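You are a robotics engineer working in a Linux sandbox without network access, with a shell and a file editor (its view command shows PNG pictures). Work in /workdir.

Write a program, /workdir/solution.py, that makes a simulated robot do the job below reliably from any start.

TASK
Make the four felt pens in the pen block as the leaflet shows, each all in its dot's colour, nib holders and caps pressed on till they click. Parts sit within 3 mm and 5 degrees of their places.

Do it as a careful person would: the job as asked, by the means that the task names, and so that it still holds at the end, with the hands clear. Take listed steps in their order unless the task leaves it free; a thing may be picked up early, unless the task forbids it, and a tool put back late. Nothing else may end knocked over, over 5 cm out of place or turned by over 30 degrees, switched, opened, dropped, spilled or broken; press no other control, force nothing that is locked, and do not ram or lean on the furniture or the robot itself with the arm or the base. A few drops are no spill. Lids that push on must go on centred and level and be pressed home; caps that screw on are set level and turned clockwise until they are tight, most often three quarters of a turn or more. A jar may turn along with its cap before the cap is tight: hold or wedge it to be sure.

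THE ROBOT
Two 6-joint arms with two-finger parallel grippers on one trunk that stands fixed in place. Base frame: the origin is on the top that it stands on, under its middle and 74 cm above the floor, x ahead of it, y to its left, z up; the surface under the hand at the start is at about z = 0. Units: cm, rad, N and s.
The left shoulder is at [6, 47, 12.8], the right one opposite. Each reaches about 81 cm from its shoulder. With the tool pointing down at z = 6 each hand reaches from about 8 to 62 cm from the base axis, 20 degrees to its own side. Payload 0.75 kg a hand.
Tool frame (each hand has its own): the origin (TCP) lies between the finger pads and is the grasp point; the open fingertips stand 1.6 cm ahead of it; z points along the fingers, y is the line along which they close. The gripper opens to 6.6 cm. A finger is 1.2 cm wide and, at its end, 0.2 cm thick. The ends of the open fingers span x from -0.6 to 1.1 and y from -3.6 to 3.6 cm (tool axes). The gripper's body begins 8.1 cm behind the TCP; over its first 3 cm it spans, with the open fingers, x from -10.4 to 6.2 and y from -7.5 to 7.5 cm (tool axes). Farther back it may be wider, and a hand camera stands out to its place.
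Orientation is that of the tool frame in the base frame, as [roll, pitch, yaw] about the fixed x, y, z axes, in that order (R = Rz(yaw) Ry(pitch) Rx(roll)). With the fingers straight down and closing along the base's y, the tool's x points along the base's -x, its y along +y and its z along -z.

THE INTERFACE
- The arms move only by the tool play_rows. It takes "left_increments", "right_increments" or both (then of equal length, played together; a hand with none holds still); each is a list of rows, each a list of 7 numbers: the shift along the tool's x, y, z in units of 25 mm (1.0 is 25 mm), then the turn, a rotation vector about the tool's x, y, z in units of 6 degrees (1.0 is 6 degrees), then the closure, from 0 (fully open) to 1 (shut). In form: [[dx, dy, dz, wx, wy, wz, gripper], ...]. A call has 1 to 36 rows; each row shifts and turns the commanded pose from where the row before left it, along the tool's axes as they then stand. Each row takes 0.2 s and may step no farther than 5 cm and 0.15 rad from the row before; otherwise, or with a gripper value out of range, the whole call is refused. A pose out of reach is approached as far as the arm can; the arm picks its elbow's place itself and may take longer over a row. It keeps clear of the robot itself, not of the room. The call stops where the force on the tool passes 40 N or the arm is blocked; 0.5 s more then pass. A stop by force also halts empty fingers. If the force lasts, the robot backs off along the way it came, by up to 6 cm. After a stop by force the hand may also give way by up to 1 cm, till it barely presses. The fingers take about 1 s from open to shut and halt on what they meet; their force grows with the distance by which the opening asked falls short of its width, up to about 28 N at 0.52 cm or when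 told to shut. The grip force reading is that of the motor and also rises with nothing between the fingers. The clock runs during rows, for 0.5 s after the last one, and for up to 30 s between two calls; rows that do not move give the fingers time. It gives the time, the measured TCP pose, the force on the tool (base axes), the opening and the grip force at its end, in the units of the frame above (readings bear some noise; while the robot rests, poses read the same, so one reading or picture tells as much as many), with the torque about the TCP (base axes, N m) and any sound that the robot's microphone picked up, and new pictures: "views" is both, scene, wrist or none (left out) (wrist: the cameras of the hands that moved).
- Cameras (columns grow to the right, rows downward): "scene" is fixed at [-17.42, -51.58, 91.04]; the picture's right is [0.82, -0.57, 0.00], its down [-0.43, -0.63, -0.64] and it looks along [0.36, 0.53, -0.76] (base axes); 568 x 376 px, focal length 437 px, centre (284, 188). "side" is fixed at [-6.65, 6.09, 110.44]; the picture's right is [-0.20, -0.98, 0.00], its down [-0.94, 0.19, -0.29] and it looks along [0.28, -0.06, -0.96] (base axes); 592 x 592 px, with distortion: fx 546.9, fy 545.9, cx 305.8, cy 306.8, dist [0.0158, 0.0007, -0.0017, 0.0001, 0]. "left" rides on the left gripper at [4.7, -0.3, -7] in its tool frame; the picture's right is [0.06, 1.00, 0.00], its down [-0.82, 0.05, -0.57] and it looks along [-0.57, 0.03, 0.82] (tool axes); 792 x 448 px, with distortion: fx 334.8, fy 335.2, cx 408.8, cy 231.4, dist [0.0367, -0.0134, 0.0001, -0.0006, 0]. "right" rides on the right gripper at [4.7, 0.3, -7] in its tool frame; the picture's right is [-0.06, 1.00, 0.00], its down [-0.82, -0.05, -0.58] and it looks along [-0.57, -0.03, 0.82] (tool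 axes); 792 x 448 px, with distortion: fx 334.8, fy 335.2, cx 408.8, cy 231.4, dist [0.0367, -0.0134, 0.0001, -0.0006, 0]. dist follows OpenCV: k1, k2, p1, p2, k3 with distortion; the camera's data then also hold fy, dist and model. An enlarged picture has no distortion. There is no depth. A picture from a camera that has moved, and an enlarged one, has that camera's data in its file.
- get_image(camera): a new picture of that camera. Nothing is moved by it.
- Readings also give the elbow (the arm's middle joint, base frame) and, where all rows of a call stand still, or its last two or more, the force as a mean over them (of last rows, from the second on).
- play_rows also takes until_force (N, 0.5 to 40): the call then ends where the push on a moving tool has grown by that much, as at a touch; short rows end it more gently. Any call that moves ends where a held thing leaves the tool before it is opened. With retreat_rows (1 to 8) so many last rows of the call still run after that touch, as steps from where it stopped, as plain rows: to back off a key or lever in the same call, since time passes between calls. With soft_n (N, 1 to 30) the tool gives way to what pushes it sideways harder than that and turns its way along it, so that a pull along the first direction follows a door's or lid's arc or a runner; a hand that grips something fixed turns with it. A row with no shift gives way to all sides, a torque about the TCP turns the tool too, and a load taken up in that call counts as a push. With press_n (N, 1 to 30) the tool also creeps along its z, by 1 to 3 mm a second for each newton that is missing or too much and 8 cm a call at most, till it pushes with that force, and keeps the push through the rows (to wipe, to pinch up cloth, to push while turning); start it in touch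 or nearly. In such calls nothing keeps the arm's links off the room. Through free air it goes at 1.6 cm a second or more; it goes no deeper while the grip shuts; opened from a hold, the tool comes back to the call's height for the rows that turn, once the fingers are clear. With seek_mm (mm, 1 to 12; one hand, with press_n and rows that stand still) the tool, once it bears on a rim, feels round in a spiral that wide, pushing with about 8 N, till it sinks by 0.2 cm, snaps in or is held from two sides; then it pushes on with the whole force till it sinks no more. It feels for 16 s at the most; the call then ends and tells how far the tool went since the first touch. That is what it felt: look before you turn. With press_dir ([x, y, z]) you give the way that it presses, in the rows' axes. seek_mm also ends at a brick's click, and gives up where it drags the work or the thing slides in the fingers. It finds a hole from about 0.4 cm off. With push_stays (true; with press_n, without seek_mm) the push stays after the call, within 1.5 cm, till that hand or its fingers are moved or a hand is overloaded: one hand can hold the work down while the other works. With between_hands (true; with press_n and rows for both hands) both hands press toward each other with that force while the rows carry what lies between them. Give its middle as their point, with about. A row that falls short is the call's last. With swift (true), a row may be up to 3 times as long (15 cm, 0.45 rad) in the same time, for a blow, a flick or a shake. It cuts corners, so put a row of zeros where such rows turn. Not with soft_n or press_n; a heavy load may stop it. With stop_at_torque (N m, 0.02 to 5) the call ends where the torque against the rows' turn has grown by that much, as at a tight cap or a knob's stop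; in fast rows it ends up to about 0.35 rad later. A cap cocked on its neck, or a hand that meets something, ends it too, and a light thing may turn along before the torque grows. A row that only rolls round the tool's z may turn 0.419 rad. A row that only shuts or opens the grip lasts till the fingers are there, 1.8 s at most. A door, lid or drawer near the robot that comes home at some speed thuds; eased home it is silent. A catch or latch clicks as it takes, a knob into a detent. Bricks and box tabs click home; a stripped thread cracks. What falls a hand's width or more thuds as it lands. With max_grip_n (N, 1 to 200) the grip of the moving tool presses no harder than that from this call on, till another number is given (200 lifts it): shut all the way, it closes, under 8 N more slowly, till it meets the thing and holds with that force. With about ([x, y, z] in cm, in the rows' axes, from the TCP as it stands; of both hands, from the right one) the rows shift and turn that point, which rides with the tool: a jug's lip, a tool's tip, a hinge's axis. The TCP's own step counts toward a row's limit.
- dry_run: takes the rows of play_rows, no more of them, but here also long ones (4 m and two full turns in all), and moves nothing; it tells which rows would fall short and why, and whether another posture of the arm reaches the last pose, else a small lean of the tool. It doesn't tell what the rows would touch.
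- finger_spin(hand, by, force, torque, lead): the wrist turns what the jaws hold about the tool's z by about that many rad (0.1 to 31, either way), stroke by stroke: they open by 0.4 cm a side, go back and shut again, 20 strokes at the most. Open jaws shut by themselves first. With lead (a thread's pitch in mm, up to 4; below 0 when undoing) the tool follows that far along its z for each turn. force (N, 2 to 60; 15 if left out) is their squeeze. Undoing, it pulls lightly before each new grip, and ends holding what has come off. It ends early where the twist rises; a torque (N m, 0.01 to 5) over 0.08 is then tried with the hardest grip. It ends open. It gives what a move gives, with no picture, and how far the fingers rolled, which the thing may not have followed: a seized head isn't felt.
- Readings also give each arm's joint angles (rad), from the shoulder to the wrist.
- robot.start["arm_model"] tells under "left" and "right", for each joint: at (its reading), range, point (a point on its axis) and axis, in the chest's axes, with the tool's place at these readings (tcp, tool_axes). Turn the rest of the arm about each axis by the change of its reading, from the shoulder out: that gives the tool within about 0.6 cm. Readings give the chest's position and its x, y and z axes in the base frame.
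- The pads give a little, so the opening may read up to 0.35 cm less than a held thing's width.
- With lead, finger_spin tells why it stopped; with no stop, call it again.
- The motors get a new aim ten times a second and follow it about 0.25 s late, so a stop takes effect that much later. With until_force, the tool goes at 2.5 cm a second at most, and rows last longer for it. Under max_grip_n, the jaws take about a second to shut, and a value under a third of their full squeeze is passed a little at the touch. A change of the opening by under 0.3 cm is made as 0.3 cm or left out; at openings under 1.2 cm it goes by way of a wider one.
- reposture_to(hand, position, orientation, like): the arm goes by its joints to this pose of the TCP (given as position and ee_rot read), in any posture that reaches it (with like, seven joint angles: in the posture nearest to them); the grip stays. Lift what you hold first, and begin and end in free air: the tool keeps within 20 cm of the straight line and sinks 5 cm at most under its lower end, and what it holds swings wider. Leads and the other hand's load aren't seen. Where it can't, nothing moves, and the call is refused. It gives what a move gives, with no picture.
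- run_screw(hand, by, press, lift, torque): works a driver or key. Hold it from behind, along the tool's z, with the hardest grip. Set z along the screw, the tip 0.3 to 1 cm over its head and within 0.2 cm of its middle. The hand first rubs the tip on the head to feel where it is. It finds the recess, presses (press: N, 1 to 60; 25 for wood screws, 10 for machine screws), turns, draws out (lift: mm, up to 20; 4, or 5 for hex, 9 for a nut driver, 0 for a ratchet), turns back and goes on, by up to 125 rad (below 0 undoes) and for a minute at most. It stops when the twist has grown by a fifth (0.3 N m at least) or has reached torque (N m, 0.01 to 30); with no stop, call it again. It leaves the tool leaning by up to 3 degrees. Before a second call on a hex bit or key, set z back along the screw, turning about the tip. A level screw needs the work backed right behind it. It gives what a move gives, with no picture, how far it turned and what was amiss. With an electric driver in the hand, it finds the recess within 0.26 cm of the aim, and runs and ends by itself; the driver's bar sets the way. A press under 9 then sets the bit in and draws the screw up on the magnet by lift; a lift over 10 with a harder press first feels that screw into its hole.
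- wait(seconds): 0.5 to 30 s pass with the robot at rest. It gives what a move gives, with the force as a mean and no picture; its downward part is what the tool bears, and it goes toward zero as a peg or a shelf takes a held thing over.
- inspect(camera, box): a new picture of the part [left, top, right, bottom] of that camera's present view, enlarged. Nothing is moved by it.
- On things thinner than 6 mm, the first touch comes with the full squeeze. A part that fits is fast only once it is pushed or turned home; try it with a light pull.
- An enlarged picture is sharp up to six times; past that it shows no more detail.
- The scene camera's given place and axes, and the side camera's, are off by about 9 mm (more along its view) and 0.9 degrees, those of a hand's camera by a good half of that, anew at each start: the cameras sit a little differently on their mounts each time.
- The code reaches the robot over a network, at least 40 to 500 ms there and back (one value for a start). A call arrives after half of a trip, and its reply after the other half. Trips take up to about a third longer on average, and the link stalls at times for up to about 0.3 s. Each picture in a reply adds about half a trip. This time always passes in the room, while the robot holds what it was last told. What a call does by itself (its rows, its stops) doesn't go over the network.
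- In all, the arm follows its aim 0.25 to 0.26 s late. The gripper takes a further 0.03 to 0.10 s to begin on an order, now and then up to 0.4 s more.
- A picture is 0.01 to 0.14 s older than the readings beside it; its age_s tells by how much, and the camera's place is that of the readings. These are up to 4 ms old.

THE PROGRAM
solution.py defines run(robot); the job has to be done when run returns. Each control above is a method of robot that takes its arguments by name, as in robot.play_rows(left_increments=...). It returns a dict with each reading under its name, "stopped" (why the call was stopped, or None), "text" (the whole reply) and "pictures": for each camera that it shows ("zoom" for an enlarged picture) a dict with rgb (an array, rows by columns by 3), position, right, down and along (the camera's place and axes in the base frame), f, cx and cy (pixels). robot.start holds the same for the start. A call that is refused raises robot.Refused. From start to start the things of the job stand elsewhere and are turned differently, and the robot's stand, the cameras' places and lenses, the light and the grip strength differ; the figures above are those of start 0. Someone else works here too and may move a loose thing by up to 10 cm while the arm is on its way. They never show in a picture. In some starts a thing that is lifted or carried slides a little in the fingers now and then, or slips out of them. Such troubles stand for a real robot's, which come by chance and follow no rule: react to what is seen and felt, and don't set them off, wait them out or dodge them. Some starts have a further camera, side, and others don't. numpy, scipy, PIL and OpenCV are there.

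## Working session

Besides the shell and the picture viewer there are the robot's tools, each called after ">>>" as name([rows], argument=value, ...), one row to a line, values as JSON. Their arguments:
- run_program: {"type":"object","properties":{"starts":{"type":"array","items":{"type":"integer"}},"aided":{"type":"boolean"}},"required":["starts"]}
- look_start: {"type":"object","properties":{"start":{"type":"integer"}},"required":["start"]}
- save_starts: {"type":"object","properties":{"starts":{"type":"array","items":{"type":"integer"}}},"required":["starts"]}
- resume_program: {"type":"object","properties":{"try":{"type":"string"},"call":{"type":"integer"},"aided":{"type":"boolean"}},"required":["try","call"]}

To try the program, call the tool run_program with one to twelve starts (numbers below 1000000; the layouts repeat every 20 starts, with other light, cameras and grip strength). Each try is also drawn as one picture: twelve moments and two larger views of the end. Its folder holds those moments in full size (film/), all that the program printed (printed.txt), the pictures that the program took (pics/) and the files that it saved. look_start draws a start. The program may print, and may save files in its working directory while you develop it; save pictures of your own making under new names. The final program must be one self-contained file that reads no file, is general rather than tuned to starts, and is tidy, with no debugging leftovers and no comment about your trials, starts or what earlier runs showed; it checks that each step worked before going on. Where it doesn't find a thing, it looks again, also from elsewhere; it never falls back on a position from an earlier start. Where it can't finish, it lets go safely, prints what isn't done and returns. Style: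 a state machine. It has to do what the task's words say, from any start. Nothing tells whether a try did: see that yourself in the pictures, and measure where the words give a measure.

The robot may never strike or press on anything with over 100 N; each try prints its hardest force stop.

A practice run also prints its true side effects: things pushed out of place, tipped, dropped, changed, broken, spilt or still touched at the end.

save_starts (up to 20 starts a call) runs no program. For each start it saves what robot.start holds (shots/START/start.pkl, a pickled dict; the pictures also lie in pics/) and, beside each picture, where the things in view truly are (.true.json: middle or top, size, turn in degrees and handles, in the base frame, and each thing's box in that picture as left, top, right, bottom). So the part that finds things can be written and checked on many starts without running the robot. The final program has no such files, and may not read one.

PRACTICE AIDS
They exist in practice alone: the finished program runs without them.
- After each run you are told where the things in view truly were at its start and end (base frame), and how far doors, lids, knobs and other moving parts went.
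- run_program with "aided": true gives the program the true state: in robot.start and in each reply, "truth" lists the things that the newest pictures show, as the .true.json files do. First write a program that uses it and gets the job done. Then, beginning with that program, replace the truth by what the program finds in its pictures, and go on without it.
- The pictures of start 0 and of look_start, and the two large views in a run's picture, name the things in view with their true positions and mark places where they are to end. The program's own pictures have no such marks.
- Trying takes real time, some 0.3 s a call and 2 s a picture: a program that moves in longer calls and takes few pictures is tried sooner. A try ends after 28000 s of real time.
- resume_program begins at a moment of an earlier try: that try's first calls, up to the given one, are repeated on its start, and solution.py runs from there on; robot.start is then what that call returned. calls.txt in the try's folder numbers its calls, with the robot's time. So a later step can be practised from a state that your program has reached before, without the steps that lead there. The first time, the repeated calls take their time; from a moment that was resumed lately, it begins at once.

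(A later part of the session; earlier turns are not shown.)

>>> run_program(starts=[0,31,6,13])

```text
start 0: the program ran to its end; ended at 262 s after 144 calls; force stops 0; side effects: none; picture: runs/009_start0/film.png
truly, at the start (base frame, cm): red pen barrel middle [30.2, 34.3, 5.3], turned -82.0 degrees; red ink core middle [22.6, 38.3, 5.7], turned -82.0 degrees; yellow pen barrel middle [28.8, 44.2, 5.3], turned -82.0 degrees; yellow ink core middle [23.9, 28.4, 5.7], turned -82.0 degrees; green pen barrel middle [30.9, 29.4, 5.3], turned -82.0 degrees; green ink core middle [21.9, 43.3, 5.7], turned -82.0 degrees; blue pen barrel middle [29.5, 39.3, 5.3], turned -82.0 degrees; blue ink core middle [23.3, 33.4, 5.7], turned -82.0 degrees; red nib holder middle [35.1, -10.6, 0.9], turned 151.0 degrees; red jumbo cap middle [15.3, -13.4, 1.1], turned 97.0 degrees; yellow nib holder middle [23.8, -22.9, 1.6], turned 100.0 degrees; yellow jumbo cap middle [32.6, -33.9, 1.8], turned 0.0 degrees; green nib holder middle [23.5, -30.5, 3.1], turned -90.0 degrees; green jumbo cap middle [30.5, -25.5, 2.8], turned -90.0 degrees; blue nib holder middle [33.6, 10.3, 0.8], turned 147.0 degrees; blue jumbo cap middle [37.6, -18.1, 1.1], turned 57.0 degrees
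truly, at the end (base frame, cm): red pen barrel middle [30.2, 34.3, 5.3], turned -82.0 degrees; red ink core middle [22.6, 38.3, 5.7], turned -82.0 degrees; yellow pen barrel middle [28.8, 44.2, 5.3], turned -82.0 degrees; yellow ink core middle [23.9, 28.4, 5.7], turned -82.0 degrees; green pen barrel middle [30.9, 29.4, 5.3], turned -82.0 degrees; green ink core middle [21.9, 43.3, 5.7], turned -82.0 degrees; blue pen barrel middle [29.5, 39.3, 5.3], turned -82.0 degrees; blue ink core middle [23.3, 33.4, 5.7], turned -82.0 degrees; red nib holder middle [35.1, -10.6, 0.9], turned 151.0 degrees; red jumbo cap middle [15.3, -13.4, 1.1], turned 97.0 degrees; yellow nib holder middle [23.8, -22.9, 1.6], turned 100.0 degrees; yellow jumbo cap middle [32.6, -33.9, 1.8], turned 0.0 degrees; green nib holder middle [23.5, -30.5, 3.1], turned -90.0 degrees; green jumbo cap middle [30.5, -25.5, 2.8], turned -90.0 degrees; blue nib holder middle [33.6, 10.3, 0.8], turned 147.0 degrees; blue jumbo cap middle [37.6, -18.1, 1.1], turned 57.0 degrees
['red', 'yellow', 'green', 'blue'] [25.927  3.563  4.     0.027]
[0, 1, 2, 3] [0, 1, 2, 3] [0, 2, 3] [0, 2, 3] [0, 1, 2, 3] [0, 1, 2, 3] [0, 1, 2, 3] [0, 1, 2, 3] left 0.91 [0, 0, -2] [-0.9 -0.6  2.1] [-2.2 -1.2  0.7] [-0.9 -0.4  0.2]
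left 0.9 [0.2, 0, -2] [2.  0.7 0.1] [ 0.1 -0.1 -1.1] [ 0.1  0.2 -0.3]
left 0.92 [0.2, 0.2, -2] [-1.4 -0.7 -0. ] [-0.2 -0.4 -0.3] [ 0.3 -0.1 -0.3]
left 0.94 [0, 0.2, -2] [-0.5  2.9  0.5] [-0.2 -2.3  0.5] [ 1.2  1.2 -0.3]
left 0.87 [0, 0, -1] [-0.5  0.9  0.4] [-0.8 -0.6 -0.6] [-0.4 -0.3 -0.4]
left 0.9 [0, 0.3, -1] [ 0.5 -0.1  0.3] [ 0.3 -0.3  0.2] [-0.6  0.5  0.4]
left 0.97 [0, 0.3, -3] [-0.2  0.2 -0.1] [-0.1  0.1 -0.1] [ 0.1  0.2 -0. ]
left 1.88 [0, 0, -2] [-0.1  0.4  0.9] [-0.8  0.4 -0.7] [-1.  0. -0.]
left 1.87 [0.2, 0, -2] [ 1.6 -2.   0.7] [0.7 0.3 1.4] [-0.4  1.   1.1]
left 1.88 [0.2, 0.2, -2] [-0.6 -0.1 -0.4] [0.4 0.1 0.1] [-0.   0.6 -0.9]
left 1.88 [0, 0.2, -2] [-0.3 -0.2 -0.9] [-0.4  0.5 -0.3] [ 1.1 -0.7  0.8]
left 1.86 [0, 0, -1] [-0.6  0.3 -1.4] [ 0.4 -1.4  1.4] [-0.3  1.1 -1.1]
left 1.87 [0, 0.3, -1] [ 0.6 -0.3  0.4] [-0.7  0.6  0.2] [-0.3  0.6 -0.4]
left 1.91 [0, 0.3, -3] [-0.2 -1.7  1.2] [ 0.1  0.7 -1.3] [-0.9  1.  -0.3]
[0, 2, 3] [0, 1, 2, 3] [0, 1, 2, 3] [0, 2, 3] [0, 1, 2, 3] [0, 1, 2] [0, 2, 3] [0, 1, 2, 3] right 0.8 [0, 0, -2] [0.3 0.3 1.7] [-0.3  0.6 -1.9] [-0.3  0.3 -0.9]
right 0.79 [0.2, 0, -2] [-1.1  0.3  1.1] [-0.5  0.2  1.2] [0.8 1.9 0.1]
right 0.77 [0.2, 0.2, -2] [ 0.2 -0.5  0.5] [ 0.9 -0.6 -0.1] [-0.2 -0.7 -0.4]
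right 0.76 [0, 0.2, -2] [ 0.9 -1.   0.1] [-0.8  0.   0.3] [-0.7  2.4 -0.3]
right 0.76 [0, 0, -1] [-0.6  2.   2.9] [1.  0.9 3.3] [0.7 0.6 2.3]
right 0.72 [0, 0.3, -1] [-0.3 -1.3 -2.3] [-0.1 -0.5 -0.2] [-0.8  0.1 -0.9]
right 0.81 [0, 0.3, -3] [-0.2  0.4  0.4] [ 0.4 -0.2  0.6] [-0.5 -0.6 -1. ]
right 1.93 [0, 0, -2] [ 0.3 -0.4 -0.8] [-0.2 -1.1  0.6] [0.5 0.1 1.2]
right 1.92 [0.2, 0, -2] [ 0.4 -0.2  0.7] [ 1.1  0.  -0. ] [-0.5  0.6  0.5]
right 1.91 [0.2, 0.2, -2] [-0.   0.2  1.4] [ 0.4  0.2 -0.5] [0.6 0.8 0.8]
right 1.92 [0, 0.2, -2] [-1.1 -0.  -1.3] [-0.  -0.8 -0.6] [0.9 0.3 0.1]
right 1.91 [0, 0, -1] [-0.7  0.  -0. ] [-0.2 -0.9 -0.8] [0.1 0.6 0.7]
right 1.9 [0, 0.3, -1] [-0.1  0.1 -0. ] [-0.1  0.4  0.1] [-0.1  0.2  0.2]
right 1.94 [0, 0.3, -3] [ 0.6 -0.6  0.4] [-0.6 -0.2 -0.6] [ 0.3  0.1 -0.4]
[27.205  4.789  4.056 -0.002] 0.4253074671337086 [8, 8, 7, 7, 8, 8, 8, 8, 8, 8, 8, 7, 8, 6, 7, 8]
cpu 4.694006289

start 31: the program ran to its end; ended at 245 s after 143 calls; force stops 0; side effects: none; picture: runs/009_start31/film.png
truly, at the start (base frame, cm): red pen barrel middle [29.4, 25.1, 5.3], turned -92.0 degrees; red ink core middle [22.6, 30.3, 5.7], turned -92.0 degrees; yellow pen barrel middle [29.8, 35.1, 5.3], turned -92.0 degrees; yellow ink core middle [22.2, 20.3, 5.7], turned -92.0 degrees; green pen barrel middle [29.2, 20.1, 5.3], turned -92.0 degrees; green ink core middle [22.8, 35.3, 5.7], turned -92.0 degrees; blue pen barrel middle [29.6, 30.1, 5.3], turned -92.0 degrees; blue ink core middle [22.4, 25.3, 5.7], turned -92.0 degrees; red nib holder middle [38.6, -38.5, 0.8], turned -2.0 degrees; red jumbo cap middle [43.7, -28.7, 1.1], turned -175.0 degrees; yellow nib holder middle [27.5, -41.1, 1.6], turned 37.0 degrees; yellow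 jumbo cap middle [23.3, -32.7, 1.8], turned 37.0 degrees; green nib holder middle [22.2, -42.0, 1.6], turned -54.0 degrees; green jumbo cap middle [30.5, -35.5, 2.8], turned -90.0 degrees; blue nib holder middle [33.7, -53.2, 0.9], turned -23.0 degrees; blue jumbo cap middle [15.1, -20.2, 1.1], turned 164.0 degrees
truly, at the end (base frame, cm): red pen barrel middle [29.4, 25.1, 5.3], turned -92.0 degrees; red ink core middle [22.6, 30.3, 5.7], turned -92.0 degrees; yellow pen barrel middle [29.8, 35.1, 5.3], turned -92.0 degrees; yellow ink core middle [22.2, 20.3, 5.7], turned -92.0 degrees; green pen barrel middle [29.2, 20.1, 5.3], turned -92.0 degrees; green ink core middle [22.8, 35.3, 5.7], turned -92.0 degrees; blue pen barrel middle [29.6, 30.1, 5.3], turned -92.0 degrees; blue ink core middle [22.4, 25.3, 5.7], turned -92.0 degrees; red nib holder middle [38.6, -38.5, 0.8], turned -2.0 degrees; red jumbo cap middle [43.7, -28.7, 1.1], turned -175.0 degrees; yellow nib holder middle [27.5, -41.1, 1.6], turned 37.0 degrees; yellow jumbo cap middle [23.3, -32.7, 1.8], turned 37.0 degrees; green nib holder middle [22.2, -42.0, 1.6], turned -54.0 degrees; green jumbo cap middle [30.5, -35.5, 2.8], turned -90.0 degrees; blue nib holder middle [33.7, -53.2, 0.9], turned -23.0 degrees; blue jumbo cap middle [15.1, -20.2, 1.1], turned 164.0 degrees
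['red', 'yellow', 'green', 'blue'] [28.489 -5.458  4.    -0.005]
[0, 1, 2, 3] [0, 1, 2, 3] [0, 1, 2, 3] [0, 1, 2, 3] [0, 1, 2, 3] [0, 1, 2, 3] [0, 1, 2, 3] [0, 1, 2, 3] left 0.69 [0, 0, -2] [-0.5  0.9  0.7] [-0.5  1.5 -0.2] [ 1.4 -1.9 -0.4]
left 0.68 [0.2, 0, -2] [ 0.7 -1.  -0.4] [-0.3  0.7  0.1] [-0.4  0.1  0.1]
left 0.69 [0.2, 0.2, -2] [-1.5  1.8 -0. ] [ 0.5 -2.   0.3] [ 1.9 -1.4 -0.2]
left 0.7 [0, 0.2, -2] [ 0.3  1.7 -0.5] [-0.4  1.  -0.4] [-0.1 -0.6  0.3]
left 0.63 [0, 0, -1] [-0.6  1.3  0.2] [ 0.  -0.7 -0.3] [-0.  -1.3 -1. ]
left 0.68 [0, 0.3, -1] [-0.6  0.3 -0.5] [-0.1 -0.6  0.5] [-0.3 -0.   1.4]
left 0.77 [0, 0.3, -3] [ 0.3  0.7 -0.1] [ 1.  -0.9 -0.1] [ 0.6 -0.2 -0.2]
left 1.48 [0, 0, -2] [-1.   0.6  0.8] [ 0.   1.2 -2.3] [ 0.6 -0.7  1.1]
left 1.48 [0.2, 0, -2] [ 0.5 -0.5 -0.2] [-0.9 -0.9  0.3] [-0.7 -0.4 -0.5]
left 1.49 [0.2, 0.2, -2] [ 0.1 -0.7  0.5] [-0.6  0.8  0.1] [-0.9  1.6 -0.2]
left 1.49 [0, 0.2, -2] [ 1.   1.1 -0.4] [ 0.4  0.6 -0.2] [ 0.4 -1.4  0.5]
left 1.46 [0, 0, -1] [ 0.4  0.2 -1.4] [ 0.5 -0.2  0.8] [-0.6 -0.6  1.3]
left 1.48 [0, 0.3, -1] [ 0.8 -0.7  0.9] [0.1 0.  1.2] [-0.4  0.5 -2. ]
left 1.51 [0, 0.3, -3] [-0.2  0.3  1.9] [ 0.1 -0.3 -1.9] [ 0.4 -1.4  1.4]
[0, 1, 2, 3] [0, 1, 2, 3] [0, 2, 3] [0, 1, 2, 3] [0, 1, 2, 3] [0, 1, 2, 3] [0, 1, 2, 3] [0, 1, 2, 3] right 1.03 [0, 0, -2] [0.5 1.1 4.6] [-0.6 -0.8 -3. ] [2.7 2.4 1.3]
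right 1.03 [0.2, 0, -2] [-0.  -1.5 -1.8] [1.7 0.6 0.7] [1.3 1.3 1.5]
right 1.02 [0.2, 0.2, -2] [0.8 1.3 1.3] [-0.4 -1.3 -3. ] [ 0.6  0.7 -0.5]
right 1.02 [0, 0.2, -2] [-0.2 -0.7 -0.2] [0.4 0.5 0.8] [-0.5 -0.5 -1.1]
right 1.0 [0, 0, -1] [1.4 0.7 0.6] [-1.  -0.7  1. ] [ 0.2 -0.1  0.8]
right 0.98 [0, 0.3, -1] [-0.1  0.6  0.5] [-0.3  0.5 -0.2] [ 0.6  0.6 -0.4]
right 1.05 [0, 0.3, -3] [-0.5 -0.2  0.6] [-0.9 -0.8 -1.6] [0.5 0.7 3.7]
right 2.28 [0, 0, -2] [ 0.7  0.8 -0. ] [-0.  -0.7 -1. ] [ 0.1 -0.1 -0.2]
right 2.28 [0.2, 0, -2] [0.2 0.9 0.9] [0.2 1.  0.8] [ 0.1 -0.2 -0.3]
right 2.27 [0.2, 0.2, -2] [-0.1 -1.2  0.4] [-0.1  0.9  0.8] [-0.3  0.2 -0.3]
right 2.28 [0, 0.2, -2] [ 0.1  0.5 -0.6] [-0.1 -0.2  0.7] [-0.4 -2.1 -1.5]
right 2.26 [0, 0, -1] [1.  1.4 1.4] [ 0.7 -0.4 -0.3] [ 0.7 -1.  -0.7]
right 2.25 [0, 0.3, -1] [0.5 0.3 0.7] [-0.4 -0.3 -1. ] [0.5 0.  1.4]
right 2.29 [0, 0.3, -3] [ 0.3  0.5 -0.2] [-0.2 -0.3 -0.1] [-0.5  0.6 -0.9]
[27.421 -5.539  4.024 -0.007] 0.44459227990624073 [8, 8, 7, 8, 8, 8, 8, 8, 8, 8, 7, 8, 8, 8, 8, 8]
cpu 4.521747945

start 6: the program ran to its end; ended at 220 s after 144 calls; force stops 0; side effects: none; picture: runs/009_start6/film.png
truly, at the start (base frame, cm): red pen barrel middle [28.5, 29.4, 5.3], turned -92.0 degrees; red ink core middle [21.7, 34.7, 5.7], turned -92.0 degrees; yellow pen barrel middle [28.9, 39.4, 5.3], turned -92.0 degrees; yellow ink core middle [21.3, 24.7, 5.7], turned -92.0 degrees; green pen barrel middle [28.3, 24.4, 5.3], turned -92.0 degrees; green ink core middle [21.9, 39.7, 5.7], turned -92.0 degrees; blue pen barrel middle [28.7, 34.4, 5.3], turned -92.0 degrees; blue ink core middle [21.5, 29.7, 5.7], turned -92.0 degrees; red nib holder middle [31.5, -49.5, 0.9], turned 161.0 degrees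; red jumbo cap middle [28.8, -14.5, 1.1], turned -55.0 degrees; yellow nib holder middle [23.1, -29.1, 3.1], turned -86.0 degrees; yellow jumbo cap middle [31.5, -31.3, 1.8], turned -18.0 degrees; green nib holder middle [23.4, -34.1, 3.1], turned -86.0 degrees; green jumbo cap middle [32.0, -26.7, 1.8], turned -10.0 degrees; blue nib holder middle [33.8, -40.3, 1.6], turned -157.0 degrees; blue jumbo cap middle [44.3, -23.7, 1.1], turned 80.0 degrees
truly, at the end (base frame, cm): red pen barrel middle [28.5, 29.4, 5.3], turned -92.0 degrees; red ink core middle [21.7, 34.7, 5.7], turned -92.0 degrees; yellow pen barrel middle [28.9, 39.4, 5.3], turned -92.0 degrees; yellow ink core middle [21.3, 24.7, 5.7], turned -92.0 degrees; green pen barrel middle [28.3, 24.4, 5.3], turned -92.0 degrees; green ink core middle [21.9, 39.7, 5.7], turned -92.0 degrees; blue pen barrel middle [28.7, 34.4, 5.3], turned -92.0 degrees; blue ink core middle [21.5, 29.7, 5.7], turned -92.0 degrees; red nib holder middle [31.5, -49.5, 0.9], turned 161.0 degrees; red jumbo cap middle [28.8, -14.5, 1.1], turned -55.0 degrees; yellow nib holder middle [23.1, -29.1, 3.1], turned -86.0 degrees; yellow jumbo cap middle [31.5, -31.3, 1.8], turned -18.0 degrees; green nib holder middle [23.4, -34.1, 3.1], turned -86.0 degrees; green jumbo cap middle [32.0, -26.7, 1.8], turned -10.0 degrees; blue nib holder middle [33.8, -40.3, 1.6], turned -157.0 degrees; blue jumbo cap middle [44.3, -23.7, 1.1], turned 80.0 degrees
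['red', 'yellow', 'green', 'blue'] [27.165 -0.833  4.    -0.049]
[0, 1, 2, 3] [0, 1, 2, 3] [0, 1, 2, 3] [0, 1, 2, 3] [0, 1, 2, 3] [1, 2, 3] [0, 1, 2, 3] [0, 1, 2, 3] left 0.76 [0, 0, -2] [ 0.5 -2.6  5. ] [-1.2 -0.5 -0.4] [-0.3 -0.8 -0. ]
left 0.73 [0.2, 0, -2] [-0.5 -0.8 -0.1] [-0.3 -0.7 -0. ] [-0.5 -0.  -0.1]
left 0.77 [0.2, 0.2, -2] [0.1 1.2 0. ] [ 0.1 -0.3  0.7] [ 0.1 -0.1  0.8]
left 0.78 [0, 0.2, -2] [ 0.2 -0.4 -0.4] [0.8 0.5 0.5] [0.9 0.4 0.5]
left 0.7 [0, 0, -1] [ 0.1  0.4 -0.9] [-0.5 -0.2  0.7] [-0.1  0.7  1.6]
left 0.77 [0, 0.3, -1] [ 0.1 -0.  -1.4] [-0.  -0.3  4.2] [-1.1  0.3 -3.2]
left 0.84 [0, 0.3, -3] [ 0.3 -0.1  1. ] [ 0.5 -0.5  0.6] [ 0.1  0.2 -1.5]
left 1.71 [0, 0, -2] [-0.7 -0.1 -0.1] [-0.6  0.3 -1.6] [1.1 0.9 0.7]
left 1.7 [0.2, 0, -2] [ 0.2  1.1 -0.5] [ 0.7 -0.5 -0.7] [ 0.9  0.3 -0. ]
left 1.71 [0.2, 0.2, -2] [ 1.2 -0.7  0.5] [ 0.2 -0.1  0.6] [-0.1  0.5 -0.1]
left 1.71 [0, 0.2, -2] [-0.8 -0.1 -0.6] [0.1 0.1 0.3] [ 0.2 -1.8  1.1]
left 1.68 [0, 0, -1] [0.  0.9 0.9] [-0.3  0.1 -0.3] [ 0.8  0.6 -0.2]
left 1.7 [0, 0.3, -1] [-0.1  0.3 -1.1] [-0.1  0.4  0.3] [-0.6 -0.5  0.1]
left 1.73 [0, 0.3, -3] [-0.5  0.7 -0.6] [ 0.2  1.1 -1.9] [ 0.7 -1.4  1.7]
None [0, 1, 2] [0, 2, 3] None [0, 1, 2, 3] [0, 1, 2, 3] [0, 1, 3] [0, 1, 2, 3] right 0.71 [0, 0, -2] [-0.   1.2  0.5] [ 1.6 -1.4  1.2] [ 1.6  0.4 -0.1]
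right 0.71 [0.2, 0, -2] [ 0.7 -1.1  0. ] [-0.9 -0.3  1.2] [ 0.3  0.5 -0.1]
right 0.68 [0.2, 0.2, -2] [-1.1 -1.3 -0.1] [-1.3  1.   0.3] [ 0.5 -0.6  1.9]
right 0.7 [0, 0.2, -2] [-0.1  0.3 -0.5] [ 0.3 -0.6  0.2] [-0.7 -1.  -0.7]
right 0.67 [0, 0, -1] [ 0.6 -0.3  2.1] [-0.1  0.5 -1.3] [-0.6 -0.6 -2.2]
right 0.63 [0, 0.3, -1] [-0.8 -1.5 -1.1] [-0.   1.4  1.4] [-0.1  1.4  1.6]
right 0.75 [0, 0.3, -3] [ 0.3  0.  -1. ] [-0.3 -0.9  0.6] [-1.3 -1.4 -1.1]
right 2.16 [0, 0, -2] [-0.9  0.7  1.6] [ 0.4 -0.   0.2] [ 0.2 -0.6 -1.2]
right 2.16 [0.2, 0, -2] [-0.1 -1.7 -1.6] [-0.4  0.9  1. ] [-0.6 -0.2 -0.3]
right 2.15 [0.2, 0.2, -2] [ 0.4 -0.5 -0.2] [1.6 0.  0.2] [-0.   0.  -0.3]
right 2.15 [0, 0.2, -2] [-2.1 -1.2 -1.4] [ 0.7 -0.1  0.6] [0.4 0.5 0.8]
right 2.14 [0, 0, -1] [-0.6  0.6 -0.8] [-0.2  0.8  1.6] [ 0.3 -0.1 -1.8]
right 2.13 [0, 0.3, -1] [ 0.6 -0.4  0.5] [0.4 0.4 0.5] [-0.9  0.5  0.1]
right 2.17 [0, 0.3, -3] [ 0.4 -0.2  0.9] [ 1.2 -0.8 -0.9] [-0.4  0.3  0.1]
[27.87  -0.618  4.052  0.003] 0.47587445631378067 [8, 8, 8, 8, 8, 6, 8, 7, 0, 7, 8, 0, 8, 8, 8, 8]
cpu 4.347030253

start 13: the program ran to its end; ended at 265 s after 144 calls; force stops 0; side effects: none; picture: runs/009_start13/film.png
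truly, at the start (base frame, cm): red pen barrel middle [31.0, 29.2, 5.3], turned -82.0 degrees; red ink core middle [23.3, 33.1, 5.7], turned -82.0 degrees; yellow pen barrel middle [29.5, 39.1, 5.3], turned -82.0 degrees; yellow ink core middle [24.8, 23.2, 5.7], turned -82.0 degrees; green pen barrel middle [31.7, 24.2, 5.3], turned -82.0 degrees; green ink core middle [22.6, 38.0, 5.7], turned -82.0 degrees; blue pen barrel middle [30.3, 34.1, 5.3], turned -82.0 degrees; blue ink core middle [24.1, 28.2, 5.7], turned -82.0 degrees; red nib holder middle [28.7, -14.8, 0.8], turned -178.0 degrees; red jumbo cap middle [13.0, -13.4, 1.1], turned 36.0 degrees; yellow nib holder middle [25.0, -31.8, 3.1], turned -87.0 degrees; yellow jumbo cap middle [32.2, -36.5, 2.8], turned -87.0 degrees; green nib holder middle [25.3, -36.8, 3.1], turned -87.0 degrees; green jumbo cap middle [32.0, -31.5, 2.8], turned -87.0 degrees; blue nib holder middle [12.2, -22.3, 0.9], turned 62.0 degrees; blue jumbo cap middle [10.3, -19.8, 1.1], turned 59.0 degrees
truly, at the end (base frame, cm): red pen barrel middle [31.0, 29.2, 5.3], turned -82.0 degrees; red ink core middle [23.3, 33.1, 5.7], turned -82.0 degrees; yellow pen barrel middle [29.5, 39.1, 5.3], turned -82.0 degrees; green pen barrel middle [31.7, 24.2, 5.3], turned -82.0 degrees; green ink core middle [22.6, 38.0, 5.7], turned -82.0 degrees; blue pen barrel middle [30.3, 34.1, 5.3], turned -82.0 degrees; blue ink core middle [24.1, 28.2, 5.7], turned -82.0 degrees; red nib holder middle [28.7, -14.8, 0.8], turned -178.0 degrees; red jumbo cap middle [13.0, -13.4, 1.1], turned 36.0 degrees; yellow nib holder middle [25.0, -31.8, 3.1], turned -87.0 degrees; yellow jumbo cap middle [32.2, -36.5, 2.8], turned -87.0 degrees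; green nib holder middle [25.3, -36.8, 3.1], turned -87.0 degrees; green jumbo cap middle [32.0, -31.5, 2.8], turned -87.0 degrees; blue nib holder middle [12.2, -22.3, 0.9], turned 62.0 degrees; blue jumbo cap middle [10.3, -19.8, 1.1], turned 59.0 degrees; nib board middle [28.6, -34.1, 0.9], turned -87.0 degrees
['red', 'yellow', 'green', 'blue'] [28.584  0.519  4.    -0.039]
[0, 1, 2, 3] [0, 1, 2, 3] [0, 1, 2, 3] [0, 1, 2, 3] [0, 1, 2, 3] [0, 1, 2, 3] [0, 1, 2, 3] [0, 1, 2, 3] left 0.75 [0, 0, -2] [ 0.1 -0.5  3.2] [-0.3  0.2 -0.1] [-0.6  0.6 -1.6]
left 0.74 [0.2, 0, -2] [ 0.2  0.  -0.3] [-0.   0.4  1.1] [0.2 0.3 1.1]
left 0.76 [0.2, 0.2, -2] [ 0.9 -0.3 -0.1] [-0.   0.9 -0.5] [0.4 0.3 0.1]
left 0.75 [0, 0.2, -2] [ 1.1 -0.  -0.9] [-0.4 -0.8 -0.7] [ 0.6 -0.2 -0.8]
left 0.71 [0, 0, -1] [-0.1 -0.2 -0.1] [-0.6  0.4  1.5] [-0.9 -0.4 -0.3]
left 0.74 [0, 0.3, -1] [-1.4 -1.1  0.2] [-1.1 -0.3  0.3] [0.1 0.3 0.1]
left 0.81 [0, 0.3, -3] [ 1.2 -0.5  3.7] [ 0.2  1.2 -3.1] [0.5 0.3 1.4]
left 1.66 [0, 0, -2] [ 0.4 -0.1  1.1] [-0.8 -0.2 -0.7] [-0.   0.2 -0.3]
left 1.65 [0.2, 0, -2] [-0.6  1.1 -1.3] [-0.4  0.6 -0.7] [-0.8 -0.   0. ]
left 1.65 [0.2, 0.2, -2] [-0.7  0.  -0.6] [-0.7  0.1 -0.5] [ 0.4 -0.9  1.1]
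left 1.65 [0, 0.2, -2] [1.4 0.2 0.4] [-0.7  1.3 -1.2] [ 0.3 -1.6  2.1]
left 1.64 [0, 0, -1] [-0.2  1.  -1.6] [-0.6 -0.   1.1] [-0.1  0.6 -0.8]
left 1.64 [0, 0.3, -1] [-0.3 -0.9  0.5] [-1.8  1.7 -2.1] [ 0.2  0.2 -0.1]
left 1.68 [0, 0.3, -3] [ 2.1 -0.1  1.1] [ 0.2 -0.6 -0.5] [-1.  -0.3  0.2]
[0, 1, 2, 3] [0, 2, 3] [0, 1, 2, 3] [0, 1, 2, 3] [0, 1, 2, 3] [0, 2, 3] [0, 1, 2, 3] [0, 1, 2, 3] right 0.78 [0, 0, -2] [-1.1 -2.9 -3.9] [0.6 1.  1.9] [0.6 1.1 0.4]
right 0.76 [0.2, 0, -2] [ 2.  -5.1 -6.4] [1.3 0.2 1.7] [0.3 0.7 2.4]
right 0.74 [0.2, 0.2, -2] [-0.7 -2.5 -3.5] [0.1 1.2 1.2] [0.6 1.9 2.7]
right 0.75 [0, 0.2, -2] [0.8 1.  0.8] [-1.1 -1.  -0.6] [-0.4 -1.  -2.9]
right 0.72 [0, 0, -1] [-1.5 -0.4 -0.6] [ 0.3  1.4 -0.1] [-0.6 -0.2 -0.9]
right 0.69 [0, 0.3, -1] [ 0.5 -0.9 -0.4] [1.4 1.3 3. ] [-0.3 -1.5 -1.1]
right 0.79 [0, 0.3, -3] [0.6 0.9 2.4] [-0.1  0.1  0. ] [ 0.   0.2 -0.2]
right 1.79 [0, 0, -2] [ 0.2  0.8 -0.7] [-0.9 -2.2 -2.3] [ 0.1 -0.7 -0.3]
right 1.78 [0.2, 0, -2] [-0.6 -1.1 -2.3] [-0.1  0.1 -0. ] [0.  0.2 0.3]
right 1.77 [0.2, 0.2, -2] [ 0.  -0.9 -0.1] [-0.1  0.8 -0.4] [0.1 0.6 0.5]
right 1.78 [0, 0.2, -2] [0.8 0.3 0.9] [-0.2 -0.5  0.7] [-0.4 -1.5 -1.3]
right 1.76 [0, 0, -1] [-0.3  1.1  0.5] [1.  0.5 0.2] [-0.3 -0.9  0.2]
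right 1.75 [0, 0.3, -1] [-0.6 -0.1 -0.5] [-0.2  0.1 -0.3] [-0.2 -0.1 -0.2]
right 1.79 [0, 0.3, -3] [ 0.9 -1.5  1.4] [ 0.1  0.3 -1.1] [-0.6  1.2 -0.7]
[27.924 -0.168  4.201 -0.017] 1.0422046475262405 [8, 8, 8, 8, 8, 8, 8, 8, 2, 2, 8, 6, 7, 8, 7, 8]
cpu 7.404006438
```

```bash
cd /workdir; ls; ls src dev runs; wc -l src/*; cat src/a_head.py src/b_arm.py
```

```text
__pycache__
dev
pics
runs
shots
solution.py
src
start0
viz
dev:
an1.py
an2.py
an3.py
cal1.py
cal2.py
cal3.py
cal4.py
cal5.py
cal_block.pkl
cal_rack.pkl
e1.py
e2.py
e3.py
e4.py
exp_base.py
fake.py
hand1.py
k2.py
kin.py
mk.sh
mont.py
off.py
ortho.py
sheet.py
truth.py

runs:
002_start0
003_start0
004_start0
005_start1
005_start13
005_start4
005_start9
006_start1
006_start13
006_start4
006_start9
007_start0
008_start0
008_start11
008_start19
009_start0
009_start13
009_start31
009_start6

src:
a_head.py
b_arm.py
c_view.py
e_world.py
f_job0.py
z_debug.py
  103 src/a_head.py
  253 src/b_arm.py
  259 src/c_view.py
  105 src/e_world.py
   96 src/f_job0.py
   24 src/z_debug.py
  840 total
"""Assemble four felt pens in the pen block with two arms and their hand cameras.

Both arms first calibrate themselves on the block's dots and holes and survey the table.
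A state machine then takes the parts in the leaflet's order (barrels, ink cores, nib
holders, caps). Every part is measured before it is gripped, again in the fingers, and
once more where it was put. Lengths are in cm and angles in rad; poses are 4 x 4 matrices.
"""
import itertools

import cv2
import numpy as np
from scipy.optimize import least_squares
from scipy.spatial.transform import Rotation

UP = np.array([0.0, 0.0, 1.0])
COLOURS = ("red", "yellow", "green", "blue")
KINDS = ("barrel", "core", "holder", "cap")

BLOCK_TOP = 4.0
HOLE_PITCH = 4.8
HOLE_RADIUS = 1.05
DOT_RADIUS = 0.75
DOT_OFFSET = 2.5


class Setback(Exception):
    """A step did not work out; the state machine takes stock and tries again."""


# ---------------------------------------------------------------- geometry

def unit(v):
    return v / np.maximum(np.linalg.norm(v, axis=-1, keepdims=True), 1e-12)


def length(v):
    return np.linalg.norm(v, axis=-1)


def turn(axis, angle):
    """Rotation matrices about a coordinate axis."""
    angle = np.asarray(angle, float)
    matrix = np.zeros(angle.shape + (3, 3))
    i, j = (axis + 1) % 3, (axis + 2) % 3
    matrix[..., axis, axis] = 1
    matrix[..., i, i] = matrix[..., j, j] = np.cos(angle)
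    matrix[..., j, i] = np.sin(angle)
    matrix[..., i, j] = -np.sin(angle)
    return matrix


def from_rotvec(v):
    return Rotation.from_rotvec(v).as_matrix()


def to_rotvec(matrix):
    return Rotation.from_matrix(matrix).as_rotvec()


def frame(rotation=np.eye(3), origin=np.zeros(3)):
    origin = np.asarray(origin, float)
    pose = np.zeros(np.broadcast_shapes(rotation.shape[:-2], origin.shape[:-1]) + (4, 4))
    pose[..., :3, :3], pose[..., :3, 3], pose[..., 3, 3] = rotation, origin, 1
    return pose


def inverse(pose):
    back = np.swapaxes(pose[..., :3, :3], -1, -2)
    return frame(back, -(back @ pose[..., :3, 3:])[..., 0])


def apply(pose, points):
    """Carry points (3 or n x 3) through one pose or a stack of them."""
    points = np.asarray(points, float)
    origin = pose[..., :3, 3] if points.ndim == 1 else pose[..., None, :3, 3]
    return points @ np.swapaxes(pose[..., :3, :3], -1, -2) + origin


def shifted(pose, shift):
    return frame(pose[..., :3, :3], pose[..., :3, 3] + shift)


def twist(start, end):
    """Shift and rotation vector, in base axes, that lead from one pose to another."""
    rotation = end[..., :3, :3] @ np.swapaxes(start[..., :3, :3], -1, -2)
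    return np.concatenate([end[..., :3, 3] - start[..., :3, 3], to_rotvec(rotation)], -1)


def grid(*values):
    """All combinations of the given values, as one flat array for each."""
    return [axis.ravel() for axis in np.meshgrid(*values, indexing="ij")]


def circle(count):
    """Evenly spread level unit vectors."""
    return turn(2, np.arange(count) * 2 * np.pi / count)[..., 0]


def hand_rotation(heading, lean, roll):
    """Fingers down, then leaning toward a heading; without roll the camera is underneath."""
    return turn(2, heading) @ turn(1, np.pi - lean) @ turn(2, roll)


# ---------------------------------------------------------------- arms

UPPER_ARM = np.array([5.955, 0.0, 30.0])
FOREARM = 30.0
HAND = 19.98
FLANGE = np.array([[0.0, 0, 1], [0, 1, 0], [-1, 0, 0]])
FULL_OPENING = 6.59
TIP = 1.6
JOINT_LOW = np.array([-1.5, -1.5, 0.56, -2.4, 0.25, -2.97])
JOINT_HIGH = np.array([1.32, 1.15, 2.7, 2.4, 2.1, 2.97])
JOINT_STIFFNESS = np.array([43.0, 265, 227, 10, 37, 10])
PARKED = np.array([0.0, -0.55, 1.7, 0.0, 1.9, 0.0])


def links(q):
    """Elbow, wrist and tool pose relative to the shoulder."""
    waist = turn(2, q[..., 0])
    elbow = waist @ turn(1, q[..., 1]) @ UPPER_ARM
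    fore = waist @ turn(1, q[..., 1] + q[..., 2] - np.pi / 2)
    wrist = elbow + FOREARM * fore[..., 0]
    tool = fore @ turn(0, q[..., 3]) @ turn(1, q[..., 4]) @ turn(0, q[..., 5]) @ FLANGE
    return elbow, wrist, frame(tool, wrist + HAND * tool[..., 2])


def joints_for(pose):
    """Joint angles for a tool pose relative to the shoulder; out of reach the elbow is straight."""
    wrist = pose[..., :3, 3] - HAND * pose[..., :3, 2]
    span, upper = length(wrist), length(UPPER_ARM)
    lift = np.arccos(np.clip((upper**2 + span**2 - FOREARM**2) / (2 * upper * span), -1, 1))
    bend = np.arccos(np.clip((span**2 - upper**2 - FOREARM**2) / (2 * upper * FOREARM), -1, 1))
    waist = np.arctan2(wrist[..., 1], wrist[..., 0])
    slope = np.arccos(wrist[..., 2] / span) - lift
    crank = np.arctan2(UPPER_ARM[0], UPPER_ARM[2])
    fore = turn(2, waist) @ turn(1, slope + bend - np.pi / 2)
    m = np.swapaxes(fore, -1, -2) @ pose[..., :3, :3] @ FLANGE.T
    return np.stack([waist, slope - crank, bend + crank,
                     np.arctan2(m[..., 1, 0], -m[..., 2, 0]),
                     np.arccos(np.clip(m[..., 0, 0], -1, 1)),
                     np.arctan2(m[..., 0, 1], m[..., 0, 2])], -1)


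def jacobian(q):
    """Tool twist for each joint's turn, one row for each joint."""
    return twist(links(q)[2], links(q + 1e-5 * np.eye(6))[2]) / 1e-5


def gravity_load(q):
    """Rough torque of the arm's own weight on each joint, N m."""
    elbow, wrist, tool = links(q[..., None, :] + 1e-4 * np.eye(7, 6, -1))
    hand = apply(tool, [-1.0, 0.0, -11.5])
    energy = 0.0981 * (0.9 * elbow[..., 2] + 0.6 * wrist[..., 2] + 0.95 * hand[..., 2])
    return (energy[..., :1] - energy[..., 1:]) / 1e-4


class Lag:
    """Learns how far each joint stays behind its command: sag, and a band of friction."""

    SAG = np.array([0, 1.8, 2.2, 0, 2, 0]) * 1e-3
    BAND = np.array([2.0, 3.3, 4.0, 2.3, 4.5, 2.3]) * 1e-3
    BAND_PER_LOAD = np.array([0, 1.35, 0.9, 8, 2, 0]) * 1e-3

    def __init__(self):
        self.state = np.zeros((6, 2))
        self.doubt = np.tile(np.diag([5e-3, 1.2e-3]) ** 2, (6, 1, 1))
        self.sense = np.zeros(6)

    def predict(self, q):
        load = gravity_load(q)
        band = self.BAND + self.BAND_PER_LOAD * np.abs(load) + self.state[:, 1]
        return self.SAG * load + self.state[:, 0] - self.sense * np.maximum(band, 0)

    def learn(self, q, lag, travel):
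        """Kalman step for the joints that were asked to move by the given amounts."""
        self.doubt[:, 0, 0] += (4e-3 * travel.sum() + 4e-4) ** 2
        self.doubt[:, 1, 1] += (1e-3 * travel.sum()) ** 2
        surprise = lag - self.predict(q)
        for j in np.flatnonzero(travel):
            seen = np.array([1, -self.sense[j]])
            gain = self.doubt[j] @ seen / (seen @ self.doubt[j] @ seen + 5e-4**2)
            self.state[j] += gain * surprise[j]
            self.doubt[j] -= np.outer(gain, seen @ self.doubt[j])


class Arm:
    """One arm: its calibration, its latest readings and its moves."""

    def __init__(self, robot, name):
        self.robot, self.name = robot, name
        side = 1 if name == "right" else -1
        self.mirror = np.array([side, 1, 1, side, 1, side])
        start = robot.start
        self.base = frame(origin=np.add(start["chest position"],
                                        start["arm_model"][name]["point"][1]))
        self.lag = Lag()
        self.closure = 0.0
        self.read(start)
        self.aim = self.reading
        self.lens = {k: start["pictures"][name][k] for k in ("f", "cx", "cy")}
        self.size = start["pictures"][name]["rgb"].shape[1::-1]
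        self.given_mount = inverse(self.reading) @ camera_pose(start["pictures"][name])
        self.calibrate(np.zeros(len(CALIBRATION_DOUBT)))

    def calibrate(self, values):
        self.calibration = values
        self.offset, self.flex = values[:6], np.array([0, values[6], values[7], 0, 0, 0])
        self.mount = self.given_mount @ frame(from_rotvec(values[11:14]), values[8:11])

    def true_joints(self, q):
        return q + self.offset + self.flex * gravity_load(q)

    def pose(self, q=None):
        """True tool pose at the given joint readings, or at the present ones."""
        return self.base @ links(self.true_joints(self.q if q is None else q))[2]

    def solve(self, pose):
        """Joint readings at which the tool truly has this pose."""
        q = joints_for(inverse(self.base) @ pose) - self.offset
        return q - self.flex * gravity_load(q)

    def room(self, q):
        """Distance to the nearest limit of the working range; negative outside it."""
        return np.minimum(q * self.mirror - JOINT_LOW, JOINT_HIGH - q * self.mirror).min(-1)

    def read(self, reply):
        """Take over a reply; the pose reading sharpens the coarse joint readings."""
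        name = self.name
        self.reading = frame(Rotation.from_euler("xyz", reply[name + "_ee_rot"]).as_matrix(),
                             reply[name + "_position"])
        q = np.delete(reply[name + "_joint angles"], 2) * self.mirror
        weight = 1 / np.repeat([0.012, 8e-4], 3)
        rows = np.vstack([(jacobian(q) * weight).T, np.eye(6) / 6e-4])
        misfit = np.r_[twist(self.base @ links(q)[2], self.reading) * weight, np.zeros(6)]
        self.q = q + np.linalg.lstsq(rows, misfit, rcond=None)[0]
        self.opening = reply[name + "_gripper_width"]

    def send(self, aims, **options):
        """Play commanded poses as rows. Returns the replies' text and why the arm stopped."""
        rows, poses = [], []
        last = self.aim
        for aim in aims:
            step = twist(last, aim)
            count = int(max(length(step[:3]) / 4.8, length(step[3:]) / 0.145)) + 1
            step /= count
            for _ in range(count):
                back = last[:3, :3].T
                row = np.r_[back @ step[:3] / 2.5, np.degrees(back @ step[3:]) / 6, self.closure]
                last = frame(from_rotvec(step[3:]) @ last[:3, :3], last[:3, 3] + step[:3])
                rows.append(row.tolist())
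                poses.append(last)
        text = ""
        for first in range(0, len(rows), 36):
            batch = {self.name + "_increments": rows[first:first + 36]}
            reply = self.robot.play_rows(**batch, **options)
            self.read(reply)
            self.aim = poses[first:first + 36][-1]
            text += reply["text"]
            trouble = reply["stopped"] or ("out of reach" in reply["text"] and "out of reach")
            if trouble:
                self.aim = self.reading
                self.lag.doubt[:, 0, 0] += 1e-2**2
                return text, trouble
        return text, None

    def follow(self, path, free=True):
        """Run through joint readings, one a row, leading each joint by its lag."""
        q, travel, aims = self.q, np.zeros(6), []
        for goal in path:
            moving = np.abs(goal - q) > 3e-4
            self.lag.sense = np.where(moving, np.sign(goal - q), self.lag.sense)
            travel += np.abs(goal - q) * moving
            q = np.where(moving, goal, q)
            aims.append(q - self.lag.predict(q))
        text, trouble = self.send(self.base @ links(np.array(aims + aims[-1:]))[2])
        if trouble:
            raise Setback(f"the {self.name} arm stopped: {trouble}")
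        if free:
            self.lag.learn(self.q, self.q - aims[-1], travel)
        return text

    def sweep(self, corners, speed=3.2):
        """Move along straight lines in joint space, easing in and out."""
        path = polyline([self.q] + list(corners), 0.01)
        steps = twist(links(path[:-1])[2], links(path[1:])[2])
        effort = np.max([length(steps[:, :3]) / speed, length(steps[:, 3:]) / 0.135,
                         np.abs(np.diff(path, axis=0)).max(1) / 0.2], 0)
        done = np.r_[0, np.cumsum(effort)]
        marks = eased(done[-1]) * done[-1]
        self.follow(np.stack([np.interp(marks, done, column) for column in path.T], 1))

    def glide(self, goal, speed=1.0, free=True):
        """Move the tool along a straight line to a true pose."""
        start = self.pose()
        step = twist(start, goal)
        share = eased(max(length(step[:3]) / speed, length(step[3:]) / 0.08))[:, None]
        poses = frame(from_rotvec(share * step[3:]) @ start[:3, :3],
                      start[:3, 3] + share * step[:3])
        path = self.solve(poses)
        if self.room(path).min() < min(self.room(self.q), 0) - 0.06:
            raise Setback(f"the {self.name} arm cannot follow that line")
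        return self.follow(path, free)

    def settle(self, goal, point, tolerance):
        """Glide to a pose and correct until a point of the tool is where it should be."""
        for _ in range(5):
            self.glide(goal)
            if length(apply(goal, point) - apply(self.pose(), point)) < tolerance:
                break

    def grip(self, opening):
        self.closure = float(np.clip(1 - opening / FULL_OPENING, 0, 1))
        self.send([self.aim])

    def anchor(self):
        """Restate the present pose, so that the robot and this program agree on the command."""
        angles = Rotation.from_matrix(self.aim[:3, :3]).as_euler("xyz")
        try:
            self.read(self.robot.reposture_to(hand=self.name, position=self.aim[:3, 3].tolist(),
                                              orientation=angles.tolist()))
            self.lag.state[:, 0] = 0
        except self.robot.Refused:
            pass

    def look(self, points=None, margin=1.5):
        """A picture from the hand camera, enlarged on the given points if there are any."""
        width, height = self.size
        box = np.array([0, 0, width, height])
        if points is not None:
            local = apply(inverse(self.pose() @ self.mount), points)
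            depth = np.maximum(local[:, 2:], 3.0)
            pixels = self.lens["f"] * local[:, :2] / depth + (self.lens["cx"], self.lens["cy"])
            spare = self.lens["f"] * margin / depth
            low, high = (pixels - spare).min(0), (pixels + spare).max(0)
            half = np.clip(((high - low) / self.size).max(), 0.25, 1) * box[2:] / 2
            middle = np.clip((low + high) / 2, half, self.size - half)
            box = np.r_[middle - half, middle + half]
        reply = self.robot.inspect(camera=self.name, box=[int(round(v)) for v in box])
        return View(self, reply["pictures"]["zoom"])


def polyline(corners, spacing):
    pieces = [np.linspace(a, b, int(np.abs(b - a).max() / spacing) + 1, endpoint=False)
              for a, b in zip(corners, corners[1:])]
    return np.vstack(pieces + [corners[-1]])


def eased(steps):
    """Shares of a way, one a row, for a move that takes so many rows at full speed."""
    count = int(steps + 1.9)
    rows = np.arange(count)
    pace = np.minimum(1, np.minimum((rows + 1) / 2, (count - rows) / 2.5))
    return np.cumsum(pace) / pace.sum()
```

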